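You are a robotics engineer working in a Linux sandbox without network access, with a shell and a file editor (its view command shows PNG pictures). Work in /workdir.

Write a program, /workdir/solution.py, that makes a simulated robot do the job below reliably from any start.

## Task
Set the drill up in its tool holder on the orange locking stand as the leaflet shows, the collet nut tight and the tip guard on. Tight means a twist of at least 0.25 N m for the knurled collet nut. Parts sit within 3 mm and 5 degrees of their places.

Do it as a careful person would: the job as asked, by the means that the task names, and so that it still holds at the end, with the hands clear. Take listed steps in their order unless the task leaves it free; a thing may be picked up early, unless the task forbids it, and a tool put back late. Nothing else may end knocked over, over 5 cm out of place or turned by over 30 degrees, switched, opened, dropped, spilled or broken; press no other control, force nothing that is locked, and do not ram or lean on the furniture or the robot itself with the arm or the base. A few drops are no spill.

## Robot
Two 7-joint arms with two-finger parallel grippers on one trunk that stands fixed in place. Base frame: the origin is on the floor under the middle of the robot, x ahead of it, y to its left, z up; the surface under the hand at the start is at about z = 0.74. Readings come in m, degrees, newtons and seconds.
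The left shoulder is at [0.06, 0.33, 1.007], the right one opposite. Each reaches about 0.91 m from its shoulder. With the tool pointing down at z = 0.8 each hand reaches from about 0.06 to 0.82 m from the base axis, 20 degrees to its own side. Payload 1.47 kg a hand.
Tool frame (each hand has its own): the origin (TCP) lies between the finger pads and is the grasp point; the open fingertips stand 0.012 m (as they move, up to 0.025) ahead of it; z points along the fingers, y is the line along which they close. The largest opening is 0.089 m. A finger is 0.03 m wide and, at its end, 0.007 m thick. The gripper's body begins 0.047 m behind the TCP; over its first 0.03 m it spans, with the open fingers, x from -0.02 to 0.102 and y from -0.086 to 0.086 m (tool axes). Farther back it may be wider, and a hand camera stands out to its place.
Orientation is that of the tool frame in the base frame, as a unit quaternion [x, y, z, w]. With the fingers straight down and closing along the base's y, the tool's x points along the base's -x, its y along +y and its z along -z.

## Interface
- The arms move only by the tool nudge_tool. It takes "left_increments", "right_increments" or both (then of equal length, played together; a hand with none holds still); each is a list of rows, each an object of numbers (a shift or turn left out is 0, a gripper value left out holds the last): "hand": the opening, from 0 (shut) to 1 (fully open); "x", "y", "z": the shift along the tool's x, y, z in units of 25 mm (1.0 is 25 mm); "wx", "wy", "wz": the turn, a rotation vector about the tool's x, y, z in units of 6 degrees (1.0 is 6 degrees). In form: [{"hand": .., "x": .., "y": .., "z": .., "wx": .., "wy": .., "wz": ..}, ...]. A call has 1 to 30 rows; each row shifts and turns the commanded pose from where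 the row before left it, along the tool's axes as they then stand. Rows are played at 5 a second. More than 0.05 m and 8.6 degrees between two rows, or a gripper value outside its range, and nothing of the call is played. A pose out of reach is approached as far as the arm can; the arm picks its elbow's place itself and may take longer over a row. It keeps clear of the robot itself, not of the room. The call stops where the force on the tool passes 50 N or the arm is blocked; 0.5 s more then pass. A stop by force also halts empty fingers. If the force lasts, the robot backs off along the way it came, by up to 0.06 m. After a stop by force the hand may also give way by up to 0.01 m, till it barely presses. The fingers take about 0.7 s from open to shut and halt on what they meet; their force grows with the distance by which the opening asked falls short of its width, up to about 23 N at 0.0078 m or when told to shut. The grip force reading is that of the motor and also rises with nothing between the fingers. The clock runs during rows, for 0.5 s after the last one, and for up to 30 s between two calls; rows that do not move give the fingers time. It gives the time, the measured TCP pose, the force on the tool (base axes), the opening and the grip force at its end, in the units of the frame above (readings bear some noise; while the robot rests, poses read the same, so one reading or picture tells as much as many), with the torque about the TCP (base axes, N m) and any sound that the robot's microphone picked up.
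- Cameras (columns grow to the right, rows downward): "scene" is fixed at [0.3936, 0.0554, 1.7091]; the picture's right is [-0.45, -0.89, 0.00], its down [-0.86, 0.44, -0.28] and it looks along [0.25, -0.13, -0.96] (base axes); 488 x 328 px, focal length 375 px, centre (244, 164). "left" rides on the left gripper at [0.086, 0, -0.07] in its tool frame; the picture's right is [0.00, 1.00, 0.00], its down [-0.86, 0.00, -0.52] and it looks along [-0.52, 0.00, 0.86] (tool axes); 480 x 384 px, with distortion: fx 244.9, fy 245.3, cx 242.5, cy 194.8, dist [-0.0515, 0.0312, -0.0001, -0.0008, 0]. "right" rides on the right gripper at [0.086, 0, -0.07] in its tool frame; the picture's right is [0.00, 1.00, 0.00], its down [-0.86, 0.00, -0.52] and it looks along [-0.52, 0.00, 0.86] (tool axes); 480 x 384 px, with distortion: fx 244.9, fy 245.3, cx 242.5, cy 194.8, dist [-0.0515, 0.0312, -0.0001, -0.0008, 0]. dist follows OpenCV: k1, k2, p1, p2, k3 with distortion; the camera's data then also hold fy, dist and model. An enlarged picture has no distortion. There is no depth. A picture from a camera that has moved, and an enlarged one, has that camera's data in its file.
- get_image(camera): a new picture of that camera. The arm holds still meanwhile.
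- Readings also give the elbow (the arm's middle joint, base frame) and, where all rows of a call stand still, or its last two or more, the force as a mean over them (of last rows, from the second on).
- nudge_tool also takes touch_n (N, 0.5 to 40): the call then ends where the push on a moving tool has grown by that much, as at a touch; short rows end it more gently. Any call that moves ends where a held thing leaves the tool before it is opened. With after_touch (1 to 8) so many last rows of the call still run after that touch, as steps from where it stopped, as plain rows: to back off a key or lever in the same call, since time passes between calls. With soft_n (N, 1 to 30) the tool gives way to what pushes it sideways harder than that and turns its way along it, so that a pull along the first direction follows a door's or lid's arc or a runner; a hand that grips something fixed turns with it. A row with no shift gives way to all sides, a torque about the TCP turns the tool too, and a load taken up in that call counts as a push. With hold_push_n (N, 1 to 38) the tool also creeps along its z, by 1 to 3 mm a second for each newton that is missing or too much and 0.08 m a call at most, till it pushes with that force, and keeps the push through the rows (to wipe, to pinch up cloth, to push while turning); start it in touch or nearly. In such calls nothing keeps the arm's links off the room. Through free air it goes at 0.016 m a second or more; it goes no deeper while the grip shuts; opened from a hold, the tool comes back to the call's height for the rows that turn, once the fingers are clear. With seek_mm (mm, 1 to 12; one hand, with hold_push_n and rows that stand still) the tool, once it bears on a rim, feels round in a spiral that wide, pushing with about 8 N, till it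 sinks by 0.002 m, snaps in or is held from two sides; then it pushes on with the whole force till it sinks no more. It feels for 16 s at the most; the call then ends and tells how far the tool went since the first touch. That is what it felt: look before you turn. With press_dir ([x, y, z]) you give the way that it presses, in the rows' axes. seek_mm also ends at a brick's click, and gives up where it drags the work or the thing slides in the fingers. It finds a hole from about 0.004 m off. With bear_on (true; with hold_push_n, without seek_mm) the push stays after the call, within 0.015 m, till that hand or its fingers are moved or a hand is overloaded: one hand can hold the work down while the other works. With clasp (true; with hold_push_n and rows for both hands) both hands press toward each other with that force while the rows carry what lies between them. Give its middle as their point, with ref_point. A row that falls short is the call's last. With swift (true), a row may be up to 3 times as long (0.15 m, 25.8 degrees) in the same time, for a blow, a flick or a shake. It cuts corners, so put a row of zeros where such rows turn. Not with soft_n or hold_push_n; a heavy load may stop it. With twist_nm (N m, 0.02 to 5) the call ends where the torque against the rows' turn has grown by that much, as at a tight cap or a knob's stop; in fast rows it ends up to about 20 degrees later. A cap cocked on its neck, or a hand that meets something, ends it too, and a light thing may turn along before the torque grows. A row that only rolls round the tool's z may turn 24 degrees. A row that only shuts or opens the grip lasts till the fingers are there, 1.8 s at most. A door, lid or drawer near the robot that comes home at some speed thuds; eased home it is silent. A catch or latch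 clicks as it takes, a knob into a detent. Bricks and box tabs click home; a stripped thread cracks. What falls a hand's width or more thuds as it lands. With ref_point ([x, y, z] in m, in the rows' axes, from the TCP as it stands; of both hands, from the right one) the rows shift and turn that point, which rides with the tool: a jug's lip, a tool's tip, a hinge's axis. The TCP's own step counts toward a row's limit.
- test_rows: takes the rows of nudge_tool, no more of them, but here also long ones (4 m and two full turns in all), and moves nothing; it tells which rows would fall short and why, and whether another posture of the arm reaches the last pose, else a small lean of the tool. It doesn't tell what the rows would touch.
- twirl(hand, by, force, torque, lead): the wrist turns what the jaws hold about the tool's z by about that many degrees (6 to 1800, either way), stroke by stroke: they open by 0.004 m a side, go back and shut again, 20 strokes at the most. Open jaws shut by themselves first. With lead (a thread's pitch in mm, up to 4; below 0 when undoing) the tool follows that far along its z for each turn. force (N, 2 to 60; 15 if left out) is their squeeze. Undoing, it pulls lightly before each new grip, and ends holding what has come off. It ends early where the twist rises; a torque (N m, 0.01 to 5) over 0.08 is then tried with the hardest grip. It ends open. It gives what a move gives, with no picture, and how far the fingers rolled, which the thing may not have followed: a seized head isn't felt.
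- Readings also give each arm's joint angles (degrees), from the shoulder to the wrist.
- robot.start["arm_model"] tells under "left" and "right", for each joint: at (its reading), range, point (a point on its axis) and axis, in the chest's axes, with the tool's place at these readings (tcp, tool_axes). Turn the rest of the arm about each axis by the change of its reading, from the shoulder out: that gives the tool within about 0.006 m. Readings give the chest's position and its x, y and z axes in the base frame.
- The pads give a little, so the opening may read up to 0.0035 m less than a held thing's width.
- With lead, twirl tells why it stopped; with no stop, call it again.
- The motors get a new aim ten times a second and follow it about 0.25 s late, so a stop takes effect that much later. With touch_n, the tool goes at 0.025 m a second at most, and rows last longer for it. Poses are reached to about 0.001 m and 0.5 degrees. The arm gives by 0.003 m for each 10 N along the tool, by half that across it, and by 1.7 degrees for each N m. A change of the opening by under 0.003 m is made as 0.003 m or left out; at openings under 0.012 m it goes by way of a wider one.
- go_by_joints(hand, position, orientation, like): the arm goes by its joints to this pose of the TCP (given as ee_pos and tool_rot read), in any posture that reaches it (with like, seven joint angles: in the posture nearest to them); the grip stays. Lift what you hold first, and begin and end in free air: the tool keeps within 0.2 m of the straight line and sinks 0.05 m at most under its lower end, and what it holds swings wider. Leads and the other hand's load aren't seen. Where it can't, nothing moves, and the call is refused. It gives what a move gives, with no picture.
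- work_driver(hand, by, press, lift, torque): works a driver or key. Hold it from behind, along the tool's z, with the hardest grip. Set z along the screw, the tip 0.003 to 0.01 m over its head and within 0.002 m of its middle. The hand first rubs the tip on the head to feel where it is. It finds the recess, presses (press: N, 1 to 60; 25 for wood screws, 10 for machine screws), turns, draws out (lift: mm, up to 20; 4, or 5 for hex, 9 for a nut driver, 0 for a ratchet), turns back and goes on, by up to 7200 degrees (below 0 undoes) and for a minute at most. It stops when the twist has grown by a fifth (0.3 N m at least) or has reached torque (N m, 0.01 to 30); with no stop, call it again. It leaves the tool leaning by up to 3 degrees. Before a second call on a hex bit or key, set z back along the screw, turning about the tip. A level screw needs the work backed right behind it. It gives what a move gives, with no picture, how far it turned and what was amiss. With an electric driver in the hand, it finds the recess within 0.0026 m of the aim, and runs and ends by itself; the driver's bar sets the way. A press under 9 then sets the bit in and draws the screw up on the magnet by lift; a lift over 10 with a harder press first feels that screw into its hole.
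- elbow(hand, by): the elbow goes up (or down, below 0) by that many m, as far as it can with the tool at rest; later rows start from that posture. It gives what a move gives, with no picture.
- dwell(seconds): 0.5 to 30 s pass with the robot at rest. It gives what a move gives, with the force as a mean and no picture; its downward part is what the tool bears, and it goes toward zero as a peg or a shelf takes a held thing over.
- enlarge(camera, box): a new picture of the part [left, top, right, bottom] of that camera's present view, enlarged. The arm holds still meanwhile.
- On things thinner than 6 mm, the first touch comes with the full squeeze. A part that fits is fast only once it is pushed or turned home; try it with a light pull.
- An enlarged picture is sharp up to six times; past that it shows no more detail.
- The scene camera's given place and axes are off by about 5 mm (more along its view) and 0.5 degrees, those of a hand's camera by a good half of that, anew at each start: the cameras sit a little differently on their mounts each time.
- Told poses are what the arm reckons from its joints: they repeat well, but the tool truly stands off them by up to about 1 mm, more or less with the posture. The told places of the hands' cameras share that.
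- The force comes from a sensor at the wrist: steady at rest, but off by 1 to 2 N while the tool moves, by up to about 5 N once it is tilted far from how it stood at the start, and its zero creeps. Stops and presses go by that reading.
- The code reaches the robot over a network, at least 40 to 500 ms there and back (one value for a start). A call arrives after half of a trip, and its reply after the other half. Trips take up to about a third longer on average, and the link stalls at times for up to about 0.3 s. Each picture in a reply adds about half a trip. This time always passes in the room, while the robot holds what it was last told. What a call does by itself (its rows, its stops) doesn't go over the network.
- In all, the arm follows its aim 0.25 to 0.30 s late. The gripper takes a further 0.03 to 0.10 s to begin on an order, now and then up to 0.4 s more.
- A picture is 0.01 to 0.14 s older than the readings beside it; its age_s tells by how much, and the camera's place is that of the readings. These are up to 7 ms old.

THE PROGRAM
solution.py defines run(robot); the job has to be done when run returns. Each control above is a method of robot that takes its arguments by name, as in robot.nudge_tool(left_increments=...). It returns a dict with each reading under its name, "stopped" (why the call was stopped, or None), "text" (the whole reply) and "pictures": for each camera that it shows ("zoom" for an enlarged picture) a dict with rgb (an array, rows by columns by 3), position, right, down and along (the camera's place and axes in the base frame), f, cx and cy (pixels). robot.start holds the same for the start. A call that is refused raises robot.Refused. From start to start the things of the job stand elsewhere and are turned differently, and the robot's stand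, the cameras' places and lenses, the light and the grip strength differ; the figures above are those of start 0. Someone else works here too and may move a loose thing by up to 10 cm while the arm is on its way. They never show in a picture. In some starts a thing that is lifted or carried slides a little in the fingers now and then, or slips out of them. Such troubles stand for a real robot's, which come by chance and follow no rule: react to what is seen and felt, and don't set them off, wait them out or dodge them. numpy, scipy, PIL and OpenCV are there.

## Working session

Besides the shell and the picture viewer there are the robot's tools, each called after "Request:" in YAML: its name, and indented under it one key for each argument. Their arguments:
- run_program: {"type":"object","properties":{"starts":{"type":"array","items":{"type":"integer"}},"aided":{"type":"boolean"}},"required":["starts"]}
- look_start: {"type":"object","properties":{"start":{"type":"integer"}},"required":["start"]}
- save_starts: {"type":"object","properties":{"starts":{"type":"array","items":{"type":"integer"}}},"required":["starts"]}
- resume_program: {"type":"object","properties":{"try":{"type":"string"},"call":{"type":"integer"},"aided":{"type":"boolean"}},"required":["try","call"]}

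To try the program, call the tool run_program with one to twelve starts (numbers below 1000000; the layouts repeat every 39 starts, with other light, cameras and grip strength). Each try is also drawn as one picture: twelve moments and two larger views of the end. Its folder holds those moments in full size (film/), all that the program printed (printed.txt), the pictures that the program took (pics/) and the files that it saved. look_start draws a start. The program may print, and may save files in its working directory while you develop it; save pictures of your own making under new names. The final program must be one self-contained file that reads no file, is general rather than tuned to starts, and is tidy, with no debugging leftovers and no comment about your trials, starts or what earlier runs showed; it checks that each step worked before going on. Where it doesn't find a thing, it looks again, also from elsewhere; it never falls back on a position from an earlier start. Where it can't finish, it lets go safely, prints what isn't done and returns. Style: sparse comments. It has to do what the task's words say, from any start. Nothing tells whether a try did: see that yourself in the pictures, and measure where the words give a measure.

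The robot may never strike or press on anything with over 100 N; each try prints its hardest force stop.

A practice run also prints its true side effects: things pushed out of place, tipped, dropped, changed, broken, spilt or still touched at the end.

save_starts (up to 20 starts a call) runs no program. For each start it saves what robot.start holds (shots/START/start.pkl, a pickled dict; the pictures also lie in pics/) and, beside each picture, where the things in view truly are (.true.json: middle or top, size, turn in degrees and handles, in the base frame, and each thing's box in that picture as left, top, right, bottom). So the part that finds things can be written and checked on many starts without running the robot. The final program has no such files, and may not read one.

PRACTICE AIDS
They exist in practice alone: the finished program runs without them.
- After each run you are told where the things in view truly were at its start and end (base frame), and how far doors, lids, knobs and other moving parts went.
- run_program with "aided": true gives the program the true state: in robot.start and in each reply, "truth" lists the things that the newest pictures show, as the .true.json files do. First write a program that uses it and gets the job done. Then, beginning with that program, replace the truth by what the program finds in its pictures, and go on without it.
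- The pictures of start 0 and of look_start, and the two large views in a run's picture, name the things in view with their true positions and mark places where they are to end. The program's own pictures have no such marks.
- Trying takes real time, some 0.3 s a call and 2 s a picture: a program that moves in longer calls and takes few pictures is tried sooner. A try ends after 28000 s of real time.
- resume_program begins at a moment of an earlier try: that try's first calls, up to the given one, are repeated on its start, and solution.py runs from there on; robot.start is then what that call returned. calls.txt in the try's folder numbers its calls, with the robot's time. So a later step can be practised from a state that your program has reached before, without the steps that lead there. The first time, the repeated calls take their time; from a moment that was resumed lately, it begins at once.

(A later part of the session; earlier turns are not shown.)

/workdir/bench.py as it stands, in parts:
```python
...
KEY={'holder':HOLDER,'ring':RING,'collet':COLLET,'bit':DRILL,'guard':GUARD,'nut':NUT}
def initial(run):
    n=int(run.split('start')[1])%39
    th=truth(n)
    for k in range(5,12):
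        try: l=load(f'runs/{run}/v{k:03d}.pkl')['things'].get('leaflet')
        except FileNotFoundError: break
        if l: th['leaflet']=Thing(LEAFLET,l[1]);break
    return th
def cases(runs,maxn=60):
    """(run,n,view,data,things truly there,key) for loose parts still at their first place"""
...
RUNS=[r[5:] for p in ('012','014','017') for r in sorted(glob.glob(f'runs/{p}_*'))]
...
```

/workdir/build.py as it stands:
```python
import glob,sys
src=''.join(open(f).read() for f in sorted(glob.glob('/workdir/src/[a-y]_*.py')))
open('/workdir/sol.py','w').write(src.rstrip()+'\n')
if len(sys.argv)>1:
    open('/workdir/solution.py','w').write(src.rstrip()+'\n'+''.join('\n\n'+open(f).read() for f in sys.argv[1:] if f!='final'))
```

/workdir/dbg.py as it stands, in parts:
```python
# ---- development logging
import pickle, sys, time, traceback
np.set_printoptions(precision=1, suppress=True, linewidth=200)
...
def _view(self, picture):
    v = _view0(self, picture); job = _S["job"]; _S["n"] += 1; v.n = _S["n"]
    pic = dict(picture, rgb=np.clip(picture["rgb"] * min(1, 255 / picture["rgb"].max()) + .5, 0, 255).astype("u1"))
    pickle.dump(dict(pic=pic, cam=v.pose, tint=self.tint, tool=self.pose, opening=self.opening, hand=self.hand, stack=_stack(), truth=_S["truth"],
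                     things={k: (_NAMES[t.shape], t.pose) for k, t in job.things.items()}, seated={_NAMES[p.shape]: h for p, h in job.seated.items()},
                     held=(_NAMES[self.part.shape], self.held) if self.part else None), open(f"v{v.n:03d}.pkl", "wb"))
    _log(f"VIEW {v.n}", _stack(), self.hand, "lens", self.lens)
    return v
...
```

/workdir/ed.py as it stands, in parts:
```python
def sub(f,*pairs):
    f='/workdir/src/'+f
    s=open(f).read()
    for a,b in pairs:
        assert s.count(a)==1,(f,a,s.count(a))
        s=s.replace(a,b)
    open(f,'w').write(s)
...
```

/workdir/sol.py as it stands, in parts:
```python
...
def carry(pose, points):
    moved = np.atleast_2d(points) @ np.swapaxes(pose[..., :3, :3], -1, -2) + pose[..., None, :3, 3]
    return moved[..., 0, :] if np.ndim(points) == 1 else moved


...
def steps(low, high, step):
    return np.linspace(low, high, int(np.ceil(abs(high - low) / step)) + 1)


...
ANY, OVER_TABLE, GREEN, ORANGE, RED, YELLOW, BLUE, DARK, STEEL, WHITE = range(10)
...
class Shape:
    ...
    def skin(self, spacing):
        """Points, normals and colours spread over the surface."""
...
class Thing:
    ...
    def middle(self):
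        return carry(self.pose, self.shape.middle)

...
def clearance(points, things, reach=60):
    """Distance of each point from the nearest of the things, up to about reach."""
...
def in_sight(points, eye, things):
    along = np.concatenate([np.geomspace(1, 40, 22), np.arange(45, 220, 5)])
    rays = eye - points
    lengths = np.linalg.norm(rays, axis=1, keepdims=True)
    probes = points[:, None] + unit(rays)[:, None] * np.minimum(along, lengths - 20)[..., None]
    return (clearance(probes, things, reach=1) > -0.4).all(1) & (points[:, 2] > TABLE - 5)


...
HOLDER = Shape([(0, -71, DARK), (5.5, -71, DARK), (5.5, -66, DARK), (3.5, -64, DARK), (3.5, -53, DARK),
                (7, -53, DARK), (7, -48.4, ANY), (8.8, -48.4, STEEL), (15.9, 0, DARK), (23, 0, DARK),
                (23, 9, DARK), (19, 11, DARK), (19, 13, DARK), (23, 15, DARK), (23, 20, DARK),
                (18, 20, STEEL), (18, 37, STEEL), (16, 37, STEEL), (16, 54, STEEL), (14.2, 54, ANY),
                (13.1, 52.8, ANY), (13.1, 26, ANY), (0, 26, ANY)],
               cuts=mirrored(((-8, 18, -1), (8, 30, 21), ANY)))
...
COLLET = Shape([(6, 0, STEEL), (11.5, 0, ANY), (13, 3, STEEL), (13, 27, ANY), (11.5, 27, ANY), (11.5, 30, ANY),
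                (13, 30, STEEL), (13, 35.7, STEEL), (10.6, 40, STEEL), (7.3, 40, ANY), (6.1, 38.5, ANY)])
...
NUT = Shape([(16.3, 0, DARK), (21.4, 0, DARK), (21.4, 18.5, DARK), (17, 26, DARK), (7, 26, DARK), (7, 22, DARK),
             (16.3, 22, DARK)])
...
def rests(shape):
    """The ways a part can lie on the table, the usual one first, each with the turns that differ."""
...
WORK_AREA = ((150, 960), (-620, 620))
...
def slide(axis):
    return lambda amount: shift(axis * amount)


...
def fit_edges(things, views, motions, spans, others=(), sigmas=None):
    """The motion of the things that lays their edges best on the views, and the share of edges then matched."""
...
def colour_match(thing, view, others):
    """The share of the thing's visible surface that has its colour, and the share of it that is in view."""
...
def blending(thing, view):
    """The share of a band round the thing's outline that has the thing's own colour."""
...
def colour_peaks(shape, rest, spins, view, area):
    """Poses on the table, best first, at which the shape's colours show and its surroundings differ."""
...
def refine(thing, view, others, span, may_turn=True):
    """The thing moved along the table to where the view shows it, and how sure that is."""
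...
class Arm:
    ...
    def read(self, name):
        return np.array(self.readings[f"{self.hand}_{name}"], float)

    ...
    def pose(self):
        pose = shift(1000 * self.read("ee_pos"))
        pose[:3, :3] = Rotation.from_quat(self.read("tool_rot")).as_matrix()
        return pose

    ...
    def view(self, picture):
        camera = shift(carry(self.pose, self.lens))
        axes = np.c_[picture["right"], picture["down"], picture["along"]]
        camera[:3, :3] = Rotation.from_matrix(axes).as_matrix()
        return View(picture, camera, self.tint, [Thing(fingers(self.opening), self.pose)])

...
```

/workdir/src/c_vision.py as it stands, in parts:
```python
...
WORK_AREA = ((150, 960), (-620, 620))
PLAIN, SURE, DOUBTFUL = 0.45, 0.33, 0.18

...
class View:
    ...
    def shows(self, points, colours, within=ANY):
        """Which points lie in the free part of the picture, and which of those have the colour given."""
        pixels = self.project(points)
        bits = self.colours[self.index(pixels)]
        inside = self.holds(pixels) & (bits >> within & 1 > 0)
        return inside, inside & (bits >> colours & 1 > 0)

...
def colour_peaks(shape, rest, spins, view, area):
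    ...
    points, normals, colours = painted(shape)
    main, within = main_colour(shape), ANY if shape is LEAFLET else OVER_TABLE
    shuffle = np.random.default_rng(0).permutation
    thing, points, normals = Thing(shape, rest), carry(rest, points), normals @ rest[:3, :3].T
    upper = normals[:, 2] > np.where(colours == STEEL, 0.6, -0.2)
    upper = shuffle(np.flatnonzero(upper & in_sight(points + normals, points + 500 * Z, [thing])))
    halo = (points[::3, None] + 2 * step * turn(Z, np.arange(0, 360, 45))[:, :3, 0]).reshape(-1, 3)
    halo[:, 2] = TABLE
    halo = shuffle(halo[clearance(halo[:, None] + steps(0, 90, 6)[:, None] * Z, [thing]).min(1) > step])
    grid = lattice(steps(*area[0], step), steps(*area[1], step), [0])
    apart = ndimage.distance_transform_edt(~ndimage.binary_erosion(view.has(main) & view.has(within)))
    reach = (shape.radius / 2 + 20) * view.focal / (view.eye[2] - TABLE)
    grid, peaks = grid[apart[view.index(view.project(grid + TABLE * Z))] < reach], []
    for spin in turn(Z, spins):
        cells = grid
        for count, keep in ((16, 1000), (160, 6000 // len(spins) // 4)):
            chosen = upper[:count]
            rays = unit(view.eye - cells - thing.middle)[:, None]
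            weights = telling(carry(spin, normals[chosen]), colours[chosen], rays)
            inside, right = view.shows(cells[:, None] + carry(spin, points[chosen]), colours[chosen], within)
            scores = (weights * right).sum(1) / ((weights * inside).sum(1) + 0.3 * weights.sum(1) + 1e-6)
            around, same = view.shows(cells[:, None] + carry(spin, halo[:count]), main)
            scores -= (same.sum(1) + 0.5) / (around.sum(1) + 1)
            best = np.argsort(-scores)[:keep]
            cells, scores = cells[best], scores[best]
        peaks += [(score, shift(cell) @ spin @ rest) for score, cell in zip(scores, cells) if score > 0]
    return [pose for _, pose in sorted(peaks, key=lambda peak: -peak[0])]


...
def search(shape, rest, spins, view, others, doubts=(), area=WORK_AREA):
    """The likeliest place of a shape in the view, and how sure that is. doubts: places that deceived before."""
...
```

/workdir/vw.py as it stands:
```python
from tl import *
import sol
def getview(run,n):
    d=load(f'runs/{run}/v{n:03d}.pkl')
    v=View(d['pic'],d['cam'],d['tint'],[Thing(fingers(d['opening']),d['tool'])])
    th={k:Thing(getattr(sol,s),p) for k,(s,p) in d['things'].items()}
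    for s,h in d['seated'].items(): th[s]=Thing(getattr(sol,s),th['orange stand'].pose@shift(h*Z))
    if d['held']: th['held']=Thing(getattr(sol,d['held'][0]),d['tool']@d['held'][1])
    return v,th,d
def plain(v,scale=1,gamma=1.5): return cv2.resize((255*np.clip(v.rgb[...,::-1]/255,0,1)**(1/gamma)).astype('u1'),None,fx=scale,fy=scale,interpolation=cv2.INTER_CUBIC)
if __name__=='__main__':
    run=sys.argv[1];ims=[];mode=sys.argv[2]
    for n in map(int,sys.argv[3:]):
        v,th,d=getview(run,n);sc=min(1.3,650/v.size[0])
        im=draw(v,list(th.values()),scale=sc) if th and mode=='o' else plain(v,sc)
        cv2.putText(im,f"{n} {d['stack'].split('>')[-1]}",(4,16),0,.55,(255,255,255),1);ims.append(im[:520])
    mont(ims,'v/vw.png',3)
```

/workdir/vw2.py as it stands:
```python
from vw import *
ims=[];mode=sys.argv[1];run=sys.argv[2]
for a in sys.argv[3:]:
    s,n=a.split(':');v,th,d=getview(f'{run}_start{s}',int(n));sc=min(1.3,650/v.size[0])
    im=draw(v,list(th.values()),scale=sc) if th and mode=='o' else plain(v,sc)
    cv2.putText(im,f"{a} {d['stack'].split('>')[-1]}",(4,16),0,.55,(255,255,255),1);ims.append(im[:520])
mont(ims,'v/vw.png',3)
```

```bash
cd /workdir && export OMP_NUM_THREADS=1 OPENBLAS_NUM_THREADS=1 && cat ed.py && python3 - <<'E'
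from ed import *
sub('c_vision.py',('''            around, same = view.shows(cells[:, None] + carry(spin, halo[:count]), main)
            scores -= (same.sum(1) + 0.5) / (around.sum(1) + 1)
''','''            around, same = view.shows(cells[:, None] + carry(spin, halo[:count]), main)
            _, green = view.shows(cells[:, None] + carry(spin, halo[:count]), GREEN)
            scores -= (same.sum(1) + 0.5) / (around.sum(1) + 1)
            scores *= ((green.sum(1) + 0.5) / (around.sum(1) + 1) + 0.2) ** 2
'''))
E
python3 build.py && (time python3 t_srch.py 0 014 017 > v/s0.txt 2>&1 & python3 t_srch.py 1 014 017 > v/s1.txt 2>&1; wait); cat v/s0.txt v/s1.txt
```

```text
def sub(f,*pairs):
    f='/workdir/src/'+f
    s=open(f).read()
    for a,b in pairs:
        assert s.count(a)==1,(f,a,s.count(a))
        s=s.replace(a,b)
    open(f,'w').write(s)
def between(f,a,b,new):
    f='/workdir/src/'+f
    s=open(f).read();assert s.count(a)==1,(a,s.count(a));i=s.index(a);j=s.index(b,i+1) if b else len(s)
    open(f,'w').write(s[:i]+new+s[j:])
014_start0 2 holder vis 1.00 False 0.00
014_start16 2 collet vis 1.00 False 0.00
014_start18 2 collet vis 1.00 False 0.00
014_start2 4 holder vis 1.00 True 0.33
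017_start39 2 holder vis 1.00 False 0.00
017_start41 2 nut FALSE [666.  38. 761.] 0.21
017_start41 4 holder vis 1.00 True 0.32
017_start49 2 holder vis 0.72 True 0.29
017_start53 5 holder vis 1.00 True 0.28
017_start55 2 collet vis 1.00 False 0.00
017_start57 2 collet vis 1.00 False 0.18
('collet', 'false') 10 q [0. 0. 0. 0.] time [4.  4.7]
('collet', 'true') 22 q [0.   0.   0.56 0.65] time [0.3 0.8]
('guard', 'true') 27 q [0.44 0.57 0.62 0.69] time [0.1 0.2]
('holder', 'false') 2 q [0. 0. 0. 0.] time [6.1 6.6]
('holder', 'true') 28 q [0.   0.29 0.4  0.5 ] time [2.7 4.1]
('nut', 'false') 2 q [0.   0.02 0.11 0.21] time [5.  5.3]
('nut', 'true') 32 q [0.5  0.51 0.62 0.73] time [0.3 0.5]
('ring', 'true') 18 q [0.68 0.69 0.71 0.79] time [0.2 0.2]
014_start1 2 collet vis 1.00 False 0.00
014_start13 2 collet vis 1.00 False 0.00
014_start13 2 nut FALSE [611. 220. 761.] 0.30
014_start15 4 nut vis 0.60 True 0.28
014_start8 2 collet vis 1.00 False 0.00
017_start40 2 holder vis 1.00 True 0.31
017_start40 2 collet vis 1.00 False 0.00
017_start40 7 holder vis 1.00 True 0.32
017_start40 7 collet vis 1.00 False 0.00
017_start47 2 collet vis 1.00 False 0.00
017_start52 2 collet vis 1.00 False 0.00
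017_start52 2 nut FALSE [535. 248. 761.] 0.30
017_start52 7 collet vis 1.00 False 0.00
017_start58 5 holder vis 0.99 True 0.23
('collet', 'false') 9 q [0. 0. 0. 0.] time [3.8 4.1]
('collet', 'true') 27 q [0.   0.   0.45 0.58] time [0.3 1. ]
('guard', 'true') 38 q [0.53 0.56 0.61 0.68] time [0.2 0.4]
('holder', 'false') 6 q [0. 0. 0. 0.] time [6.6 6.9]
('holder', 'true') 32 q [0.23 0.34 0.41 0.53] time [2.7 5. ]
('nut', 'false') 2 q [0.3 0.3 0.3 0.3] time [4.6 5.1]
('nut', 'true') 28 q [0.28 0.51 0.61 0.74] time [0.3 0.8]
('ring', 'true') 26 q [0.66 0.67 0.7  0.76] time [0.2 0.2]
real	2m59.099s
user	2m57.449s
sys	0m0.489s
```

```bash
cd /workdir && export OMP_NUM_THREADS=1 OPENBLAS_NUM_THREADS=1 && cat > t_c.py <<'E'
from bench import *
for run,n in [('014_start16',2),('014_start18',2),('017_start55',2),('017_start57',2),('014_start1',2),('014_start13',2),('017_start40',7),('017_start47',2),('017_start52',7)]:
    v,th,d=getview(run,n);th0=initial(run);t=th0['collet']
    others=[x for j,x in th0.items() if j!='collet']
    pk=colour_peaks(COLLET,*rests(COLLET)[0],v,WORK_AREA)
    dd=[np.linalg.norm(p[:2,3]-t.pose[:2,3]) for p in pk]
    rank=next((i for i,x in enumerate(dd) if x<7),None)
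    g,q=refine(t,v,others,7)
    print(run,n,t.middle.round(),'eye',v.eye.round(),'n',len(pk),'rank',rank,'q %.2f'%q,'col',np.round(colour_match(g,v,others),2), 'top',[tuple(p[:2,3].round().astype(int).tolist()) for p in pk[:200:25]])
E
python3 t_c.py
```

```text
014_start16 2 [479. 229. 760.] eye [ 601.  192. 1218.] n 978 rank 62 q 0.50 col [1. 1.] top [(819, 63), (810, 9), (816, 54), (819, 78), (828, 108), (828, 111), (825, 135), (813, 63)]
014_start18 2 [487. 146. 760.] eye [ 600.  187. 1216.] n 966 rank 219 q 0.42 col [1. 1.] top [(708, 428), (714, 419), (714, 434), (576, 386), (804, 428), (774, 428), (735, 419), (723, 425)]
017_start55 2 [479. 229. 760.] eye [ 600.  190. 1218.] n 982 rank 83 q 0.50 col [1. 1.] top [(813, 45), (807, 9), (804, 0), (822, 120), (810, 51), (822, 93), (801, 6), (807, 42)]
017_start57 2 [487. 146. 760.] eye [ 598.  191. 1218.] n 966 rank 98 q 0.42 col [1. 1.] top [(708, 431), (573, 383), (741, 425), (735, 422), (594, 395), (573, 386), (783, 428), (807, 434)]
014_start1 2 [694. 171. 760.] eye [ 599.  191. 1217.] n 997 rank 220 q 0.54 col [1. 1.] top [(750, 428), (786, 219), (777, 180), (744, 33), (813, 332), (741, 428), (747, 57), (816, 425)]
014_start13 2 [522. 254. 760.] eye [ 599.  186. 1220.] n 961 rank 713 q 0.45 col [1. 1.] top [(795, 141), (795, 117), (795, 105), (792, 81), (789, 0), (789, 24), (786, -54), (789, -60)]
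017_start40 7 [694. 171. 760.] eye [ 620.  360. 1200.] n 976 rank 135 q 0.57 col [1. 1.] top [(786, 195), (810, 303), (783, 180), (795, 246), (798, 261), (804, 288), (795, 252), (786, 216)]
017_start47 2 [447. 166. 760.] eye [ 601.  189. 1216.] n 950 rank 91 q 0.42 col [1. 1.] top [(846, 123), (843, 39), (843, 108), (840, 72), (837, 24), (855, 123), (837, 66), (480, -60)]
017_start52 7 [522. 254. 760.] eye [ 620.  360. 1200.] n 908 rank 141 q 0.47 col [1. 1.] top [(810, 186), (807, 177), (795, 147), (795, 156), (801, 195), (819, 195), (792, 144), (525, 255)]
```

```bash
cd /workdir && export OMP_NUM_THREADS=1 OPENBLAS_NUM_THREADS=1 && python3 - <<'E'
from ed import *
sub('c_vision.py',('''    halo = shuffle(halo[clearance(halo[:, None] + steps(0, 90, 6)[:, None] * Z, [thing]).min(1) > step])
''','''    halo = shuffle(halo[clearance(halo[:, None] + steps(0, 90, 6)[:, None] * Z, [thing]).min(1) > step])
    halo[::2, 2] = np.median(points[upper, 2])
'''))
E
python3 build.py && python3 t_c.py
```

```text
014_start16 2 [479. 229. 760.] eye [ 601.  192. 1218.] n 818 rank 0 q 0.50 col [1. 1.] top [(483, 228), (816, 54), (813, 21), (822, 45), (810, 9), (840, 159), (837, 162), (834, 120)]
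014_start18 2 [487. 146. 760.] eye [ 600.  187. 1216.] n 896 rank 0 q 0.42 col [1. 1.] top [(489, 147), (570, 383), (642, 401), (594, 401), (708, 416), (645, 395), (711, 434), (489, -39)]
017_start55 2 [479. 229. 760.] eye [ 600.  190. 1218.] n 812 rank 0 q 0.50 col [1. 1.] top [(480, 231), (813, 60), (531, -12), (831, 156), (813, 75), (819, 66), (828, 87), (480, 213)]
017_start57 2 [487. 146. 760.] eye [ 598.  191. 1218.] n 896 rank 0 q 0.42 col [1. 1.] top [(489, 147), (594, 395), (711, 428), (645, 401), (594, 392), (594, 386), (705, 440), (624, -78)]
014_start1 2 [694. 171. 760.] eye [ 599.  191. 1217.] n 903 rank 0 q 0.54 col [1. 1.] top [(690, 171), (750, 416), (759, 105), (753, 416), (759, 84), (744, -24), (798, 261), (813, 282)]
014_start13 2 [522. 254. 760.] eye [ 599.  186. 1220.] n 785 rank 0 q 0.45 col [1. 1.] top [(522, 255), (792, 75), (798, 66), (804, 51), (801, 93), (789, -9), (591, 207), (798, 135)]
017_start40 7 [694. 171. 760.] eye [ 620.  360. 1200.] n 828 rank 0 q 0.57 col [1. 1.] top [(693, 171), (801, 249), (798, 255), (696, 186), (783, 186), (699, 171), (807, 285), (795, 231)]
017_start47 2 [447. 166. 760.] eye [ 601.  189. 1216.] n 836 rank 0 q 0.42 col [1. 1.] top [(450, 168), (846, 126), (837, 18), (843, 75), (843, 111), (462, -60), (471, -63), (846, 60)]
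017_start52 7 [522. 254. 760.] eye [ 620.  360. 1200.] n 750 rank 0 q 0.47 col [1. 1.] top [(525, 255), (798, 189), (594, 210), (795, 123), (795, 138), (804, 201), (819, 186), (540, 261)]
```

```bash
cd /workdir && export OMP_NUM_THREADS=1 OPENBLAS_NUM_THREADS=1 && (time python3 t_srch.py 0 014 017 > v/s0.txt 2>&1 & python3 t_srch.py 1 014 017 > v/s1.txt 2>&1; wait); cat v/s0.txt v/s1.txt; python3 - <<'E'
s=open('/workdir/dbg.py').read()
s=s.replace('import pickle, sys, time, traceback','import pickle, sys, time, traceback, resource')
s=s.replace('''self.hand, "lens", self.lens)''','''self.hand, "lens", self.lens, "rss", resource.getrusage(0).ru_maxrss // 1024, "cpu %.0f" % time.process_time())''')
open('/workdir/dbg.py','w').write(s)
E
free -m; ls runs | tail -20; tail -5 runs/017_start56/log.txt; cat runs/017_start56/printed.txt | tail
```

```text
014_start0 2 holder vis 1.00 False 0.00
014_start0 2 collet FALSE [561. -73. 760.] 0.25
017_start39 2 holder vis 1.00 False 0.00
017_start41 2 nut FALSE [666.  38. 761.] 0.21
017_start41 4 holder vis 1.00 True 0.32
017_start49 2 holder vis 0.72 False 0.00
('collet', 'false') 10 q [0.   0.   0.   0.25] time [3.5 4.3]
('collet', 'true') 22 q [0.42 0.49 0.56 0.65] time [0.3 0.4]
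('guard', 'true') 27 q [0.44 0.57 0.62 0.69] time [0.1 0.2]
('holder', 'false') 2 q [0. 0. 0. 0.] time [5.8 5.9]
('holder', 'true') 28 q [0.   0.23 0.41 0.5 ] time [2.4 3.8]
('nut', 'false') 2 q [0.   0.02 0.11 0.21] time [4.1 4.2]
('nut', 'true') 32 q [0.5  0.51 0.62 0.73] time [0.2 0.4]
('ring', 'true') 18 q [0.68 0.69 0.71 0.79] time [0.1 0.2]
014_start13 2 nut FALSE [609. 222. 761.] 0.30
014_start15 4 nut vis 0.60 True 0.28
017_start40 2 holder vis 1.00 True 0.31
017_start40 7 holder vis 1.00 True 0.32
017_start52 2 nut FALSE [612. 216. 761.] 0.29
017_start58 5 holder vis 0.99 False 0.00
('collet', 'false') 9 q [0. 0. 0. 0.] time [3.  3.4]
('collet', 'true') 27 q [0.34 0.4  0.47 0.58] time [0.3 0.4]
('guard', 'true') 38 q [0.52 0.55 0.61 0.68] time [0.1 0.3]
('holder', 'false') 6 q [0. 0. 0. 0.] time [5.6 5.7]
('holder', 'true') 32 q [0.   0.34 0.41 0.53] time [2.2 3.4]
('nut', 'false') 2 q [0.29 0.29 0.3  0.3 ] time [3.8 3.9]
('nut', 'true') 28 q [0.28 0.52 0.61 0.74] time [0.2 0.6]
('ring', 'true') 26 q [0.66 0.67 0.7  0.76] time [0.1 0.2]
               total        used        free      shared  buff/cache   available
Mem:            3984         347        3109          13         764        3637
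Swap:              0           0           0
014_start16
014_start17
014_start18
014_start19
014_start2
014_start8
015_start16
016_start16
017_start39
017_start40
017_start41
017_start47
017_start49
017_start52
017_start53
017_start54
017_start55
017_start56
017_start57
017_start58
[50 t80] FIND collet None 41.0s
[51 t98]   go_by l [ 330.5  328.8 1065.3] F [0.1, -0.2, 0.4] w88.8   
[52 t99]   go_by r [ 329.4 -329.6 1067.8] F [0.3, 0.1, 0.1] w88.8   
[59 t101] VIEW 9 survey left lens [ 83.8  -0.7 -71.6]
[66 t105] VIEW 10 survey right lens [ 83.3  -0.8 -68.6]
real	2m34.247s
user	2m32.135s
sys	0m0.825s
```

```bash
cd /workdir && export OMP_NUM_THREADS=1 OPENBLAS_NUM_THREADS=1 && cat > t_c.py <<'E'
from bench import *
for run,n in [('014_start0',2),('017_start39',2),('017_start49',2),('017_start58',5),('017_start40',2),('017_start41',4)]:
    v,th,d=getview(run,n);th0=initial(run);t=th0['holder']
    others=[x for j,x in th0.items() if j not in KEY or j=='bit']
    pk=colour_peaks(HOLDER,*rests(HOLDER)[0],v,WORK_AREA)
    sk=HOLDER.skin(15)[0]
    dd=[np.linalg.norm(carry(p,sk)-carry(t.pose,sk),axis=1).mean() for p in pk]
    rank=next((i for i,x in enumerate(dd) if x<12),None)
    g,q=refine(t,v,others,9)
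    m,e=fit_edges([g],[v],[slide(X),slide(Y)],[1,1],others)
    print(run,n,t.middle.round(),'eye',v.eye.round(),'n',len(pk),'rank',rank,'q %.2f e %.2f'%(q,e),'col',np.round(colour_match(g,v,others),2),'bl %.2f'%blending(g,v), 'top',[tuple(p[:2,3].round().astype(int).tolist()) for p in pk[:200:25]])
E
python3 t_c.py; python3 vw2.py p 017 39:2 49:2 58:5 40:2
```

```text
014_start0 2 [694. -41. 762.] eye [ 600.  192. 1222.] n 1500 rank 335 q 0.41 e 0.41 col [0.81 1.  ] bl 0.01 top [(562, -85), (716, -104), (556, -94), (549, -87), (556, -49), (545, -79), (556, -83), (544, -81)]
017_start39 2 [694. -41. 762.] eye [ 601.  190. 1221.] n 1500 rank 453 q 0.37 e 0.37 col [0.83 1.  ] bl 0.01 top [(562, -85), (561, -81), (739, -108), (562, -62), (564, -70), (552, -88), (580, -54), (566, -91)]
017_start49 2 [ 456. -113.  762.] eye [ 601.  187. 1221.] n 1500 rank 132 q 0.39 e 0.39 col [0.97 0.73] bl 0.00 top [(543, 105), (560, 100), (552, 103), (453, -37), (538, 112), (464, -80), (419, -13), (547, 109)]
017_start58 5 [668. -49. 762.] eye [ 470.  130. 1200.] n 1500 rank 166 q 0.37 e 0.37 col [0.92 1.  ] bl 0.00 top [(670, 68), (664, 70), (650, 85), (674, 69), (668, 63), (650, 68), (661, 58), (696, -6)]
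017_start40 2 [630. 193. 762.] eye [ 600.  191. 1217.] n 1500 rank 0 q 0.31 e 0.32 col [0.91 1.  ] bl 0.00 top [(623, 185), (677, -66), (683, -91), (610, 189), (689, -97), (611, 187), (683, -68), (682, -80)]
017_start41 4 [653.   5. 762.] eye [ 599. -189. 1216.] n 1500 rank 0 q 0.33 e 0.33 col [0.99 1.  ] bl 0.00 top [(659, -2), (435, -158), (657, -2), (435, -156), (447, -156), (696, -18), (640, -220), (667, -23)]
```

View /workdir/v/vw.png

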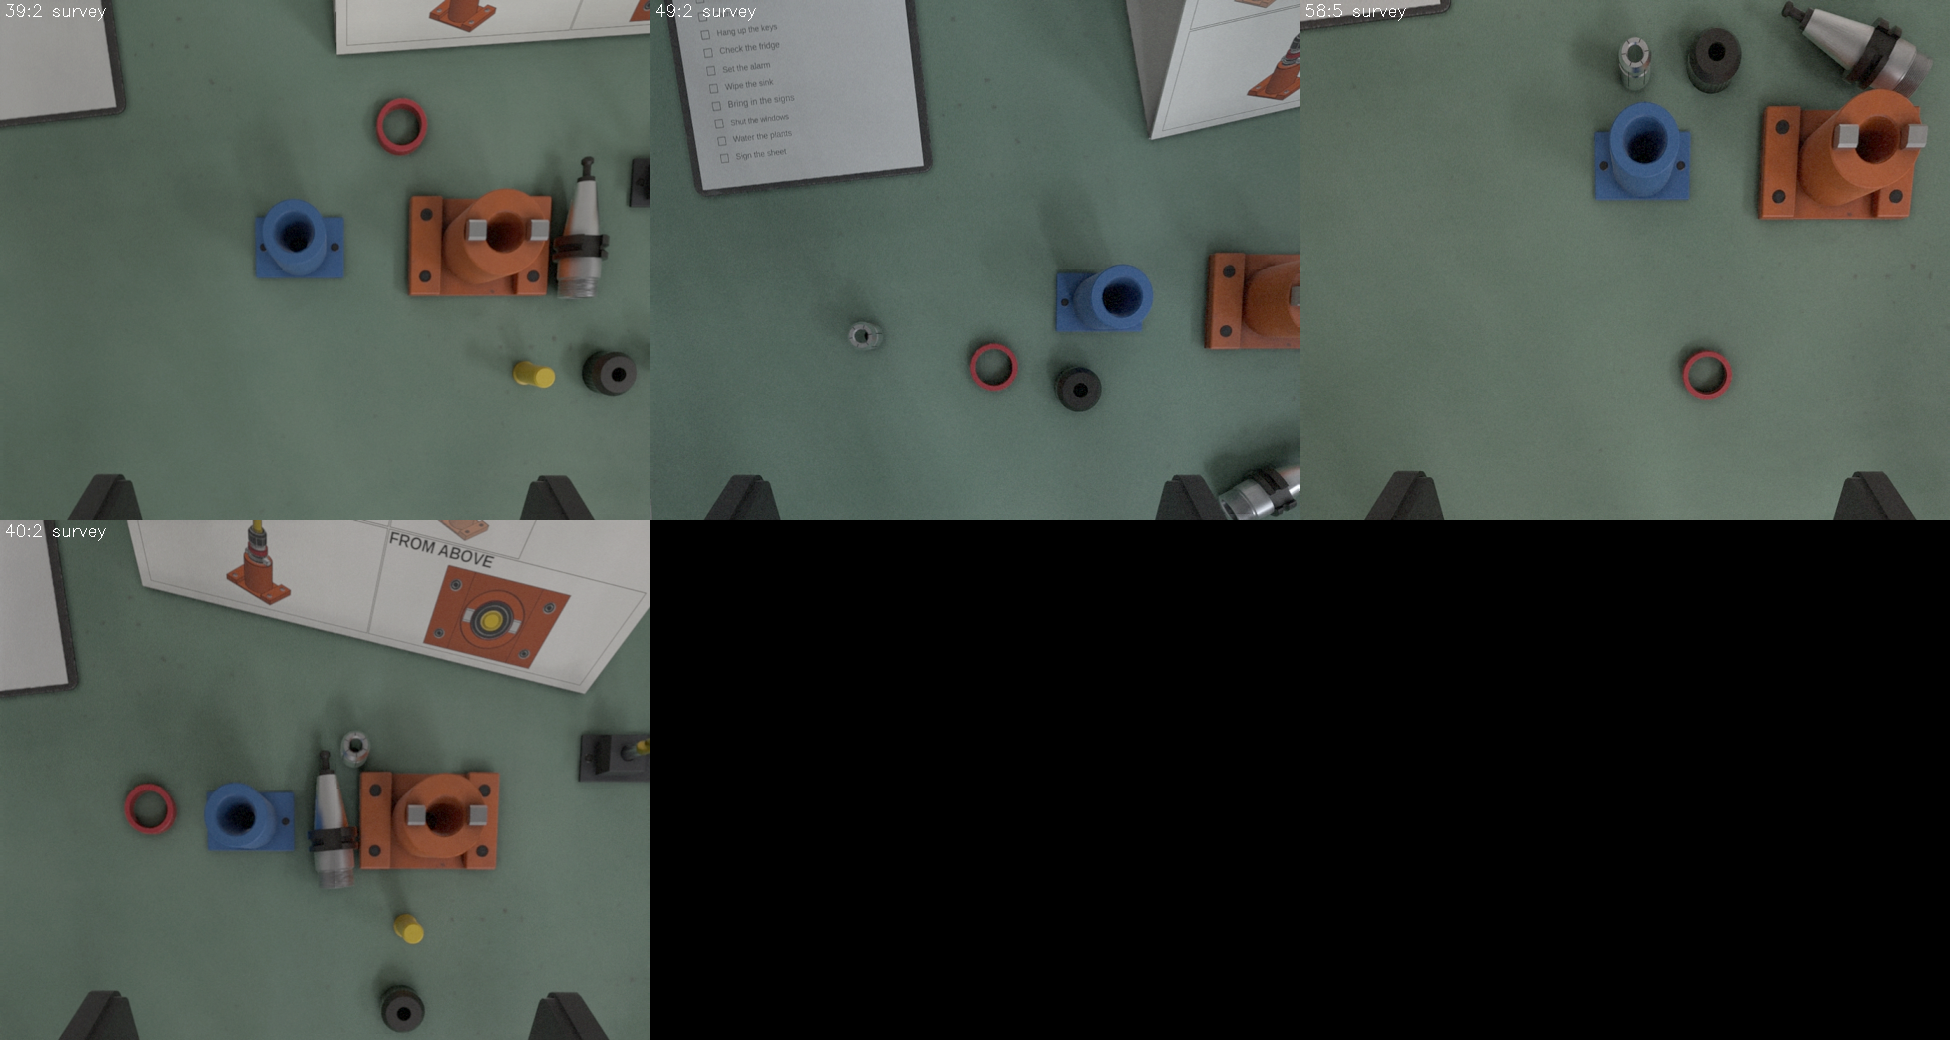

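```bash
cd /workdir && export OMP_NUM_THREADS=1 OPENBLAS_NUM_THREADS=1 && python3 - <<'E'
from ed import *
sub('c_vision.py',('''            scores *= ((green.sum(1) + 0.5) / (around.sum(1) + 1) + 0.2) ** 2
''','''            scores *= ((green.sum(1) + 0.5) / (around.sum(1) + 1) + GW[0]) ** GW[1]
'''),('PLAIN, SURE, DOUBTFUL =','GW = [0.2, 2]\nPLAIN, SURE, DOUBTFUL ='))
E
python3 build.py; cat > t_rank.py <<'E'
from bench import *
res={}
V=[(1,0),(1,1),(0.5,1),(0.2,2)]
runs=[r for r in RUNS if r[:3] in ('014','017')]
for run,n,kind,v,d,here in cases(runs[int(sys.argv[1])::2],8):
    if kind!='survey': continue
    th0=initial(run)
    if d['seated'] or any(tr(d,k) and k not in here for k in KEY): continue
    for k in ('holder','collet','nut'):
        t=th0[k];others=[x for j,x in th0.items() if j!=k and (j not in KEY or j=='bit' or x.shape.radius>t.shape.radius)]
        if colour_match(t,v,[x for j,x in th0.items() if j!=k])[1]<0.6: continue
        row=[]
        for g in V:
            sol.GW[:]=g;sh=t.shape;skin=sh.skin(sh.radius/5)[0];tried=[];rank=30
            for pose in colour_peaks(sh,*rests(sh)[0],v,WORK_AREA):
                p=carry(pose,skin)
                if any(np.linalg.norm(p-o,axis=1).mean()<sh.radius/4 for o in tried): continue
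                gp=clearance(p,others)
                if gp.min()<-10 or np.mean(gp<1)>0.4 or not in_sight(p[::5],v.eye,others).any(): continue
                if (np.linalg.norm(p-carry(t.pose,skin),axis=1).mean()<13 if k=='holder' else np.linalg.norm(pose[:2,3]-t.pose[:2,3])<7): rank=len(tried);break
                tried.append(p)
                if len(tried)==30: break
            row.append(rank)
        res.setdefault(k,[]).append(row)
        if max(row)>3: print(run,n,k,row,flush=True)
for k,r in res.items(): r=np.array(r);print(k,len(r),r.mean(0).round(2),(r>11).sum(0))
E
(time python3 t_rank.py 0 > v/s0.txt 2>&1 & python3 t_rank.py 1 > v/s1.txt 2>&1; wait); cat v/s0.txt v/s1.txt
```

```text
014_start0 2 holder [0, 1, 1, 25]
017_start39 2 holder [0, 1, 2, 25]
017_start49 2 holder [1, 0, 1, 12]
017_start49 4 nut [5, 1, 1, 0]
017_start53 4 collet [0, 0, 0, 30]
017_start53 6 collet [0, 17, 17, 16]
017_start57 2 nut [28, 30, 30, 30]
holder 28 [0.04 0.07 0.14 2.25] [0 0 0 3]
nut 31 [1.45 1.32 1.32 1.26] [1 1 1 1]
collet 21 [0.05 0.81 0.81 2.19] [0 1 1 2]
014_start19 4 nut [4, 1, 1, 0]
017_start40 4 nut [4, 4, 3, 4]
017_start58 5 holder [0, 1, 3, 15]
holder 31 [0.   0.03 0.1  0.61] [0 0 0 1]
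collet 25 [0. 0. 0. 0.] [0 0 0 0]
nut 27 [0.59 0.52 0.44 0.44] [0 0 0 0]
real	4m16.585s
user	4m13.985s
sys	0m0.623s
```

```bash
cd /workdir && export OMP_NUM_THREADS=1 OPENBLAS_NUM_THREADS=1 && python3 - <<'E'
from ed import *
sub('c_vision.py',('''            scores *= ((green.sum(1) + 0.5) / (around.sum(1) + 1) + GW[0]) ** GW[1]
''',''),('GW = [0.2, 2]\n',''),('''            _, green = view.shows(cells[:, None] + carry(spin, halo[:count]), GREEN)
''',''))
E
python3 build.py; cat > t_c.py <<'E'
from bench import *
for run,n in [('017_start57',2),('017_start49',4),('017_start40',4)]:
    v,th,d=getview(run,n);th0=initial(run);t=th0['nut']
    others=[x for j,x in th0.items() if j not in KEY or j=='bit']
    pk=colour_peaks(NUT,*rests(NUT)[0],v,WORK_AREA)
    dd=[np.linalg.norm(p[:2,3]-t.pose[:2,3]) for p in pk]
    rank=next((i for i,x in enumerate(dd) if x<7),None)
    g,q=refine(t,v,others,9)
    r=search(NUT,*rests(NUT)[0],v,others)
    print(run,n,t.middle.round(),'eye',v.eye.round(),'n',len(pk),'rank',rank,'q %.2f'%(q),'col',np.round(colour_match(g,v,others),2),'bl %.2f'%blending(g,v), r[0] and r[0].middle,r[1],'top',[tuple(p[:2,3].round().astype(int).tolist()) for p in pk[:200:15]])
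E
python3 t_c.py; python3 vw2.py p 017 57:2 49:4 40:4
```

```text
017_start57 2 [468. -49. 753.] eye [ 598.  191. 1218.] n 728 rank 2 q 0.50 col [0.99 0.68] bl 0.15 [471.78 -48.61 753.  ] 0.5059949083841547 top [(441, 288), (612, 401), (420, 279), (477, -42), (642, -51), (642, -63), (618, 150), (417, 279), (600, 162), (480, -33), (471, -57), (489, -39), (606, 404), (546, 380)]
017_start49 4 [546.  91. 753.] eye [ 601. -192. 1217.] n 637 rank 32 q 0.59 col [0.99 1.  ] bl 0.17 [546.73  94.6  753.  ] 0.5839023416292258 top [(690, -255), (690, -335), (480, -120), (891, -276), (684, -261), (474, -114), (546, 99), (681, -329), (480, -129), (474, -162), (684, -297), (555, 81), (480, -138), (618, -108)]
017_start40 4 [446. 122. 753.] eye [ 598. -191. 1221.] n 464 rank 19 q 0.55 col [0.98 0.79] bl 0.21 [450.29 120.7  753.  ] 0.5474050792163407 top [(690, -141), (681, -60), (678, -63), (678, -54), (465, 111), (441, 123), (681, -75), (465, 114), (465, 99), (867, -350), (882, -371), (408, -3), (450, 6), (573, 42)]
```

View /workdir/v/vw.png

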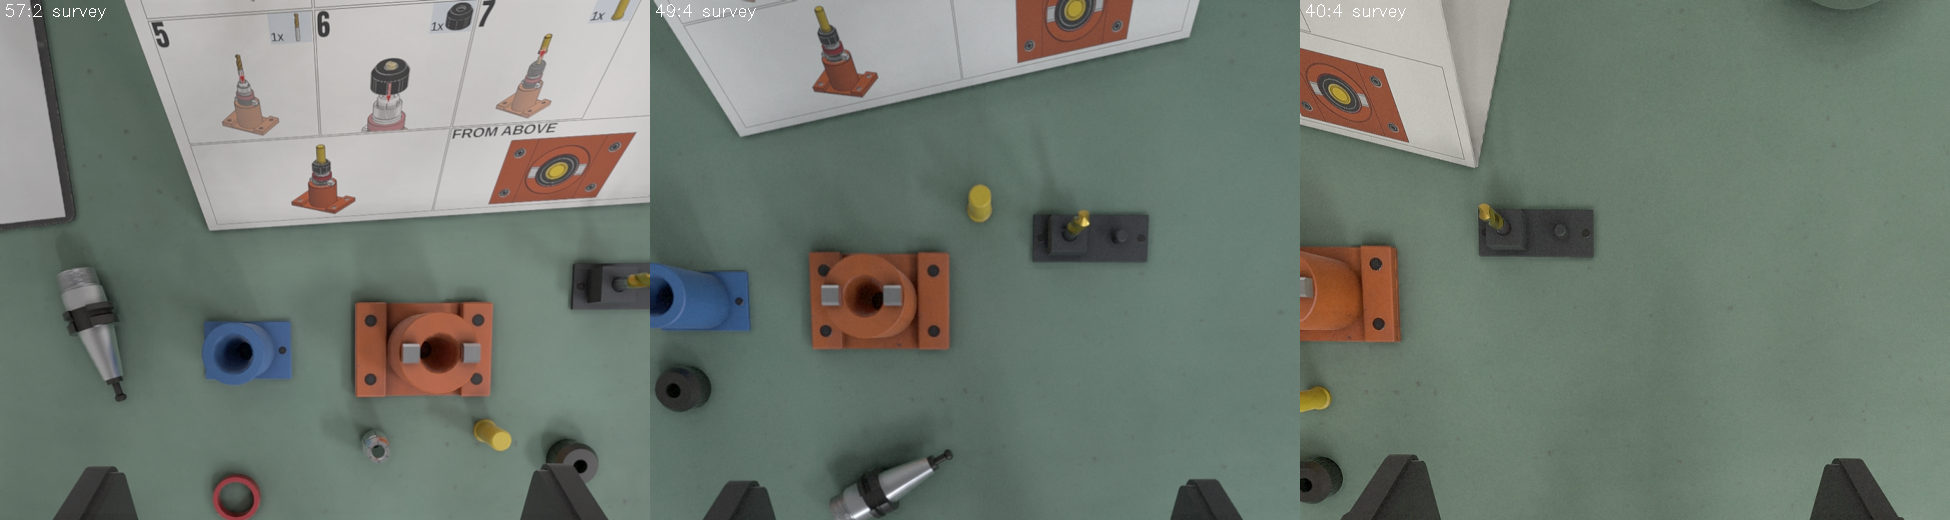

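```bash
cd /workdir && cp -r src src_018 && python3 build.py dbg.py && python3 -c "import ast;ast.parse(open('solution.py').read())"
```

```text
(no output)
```

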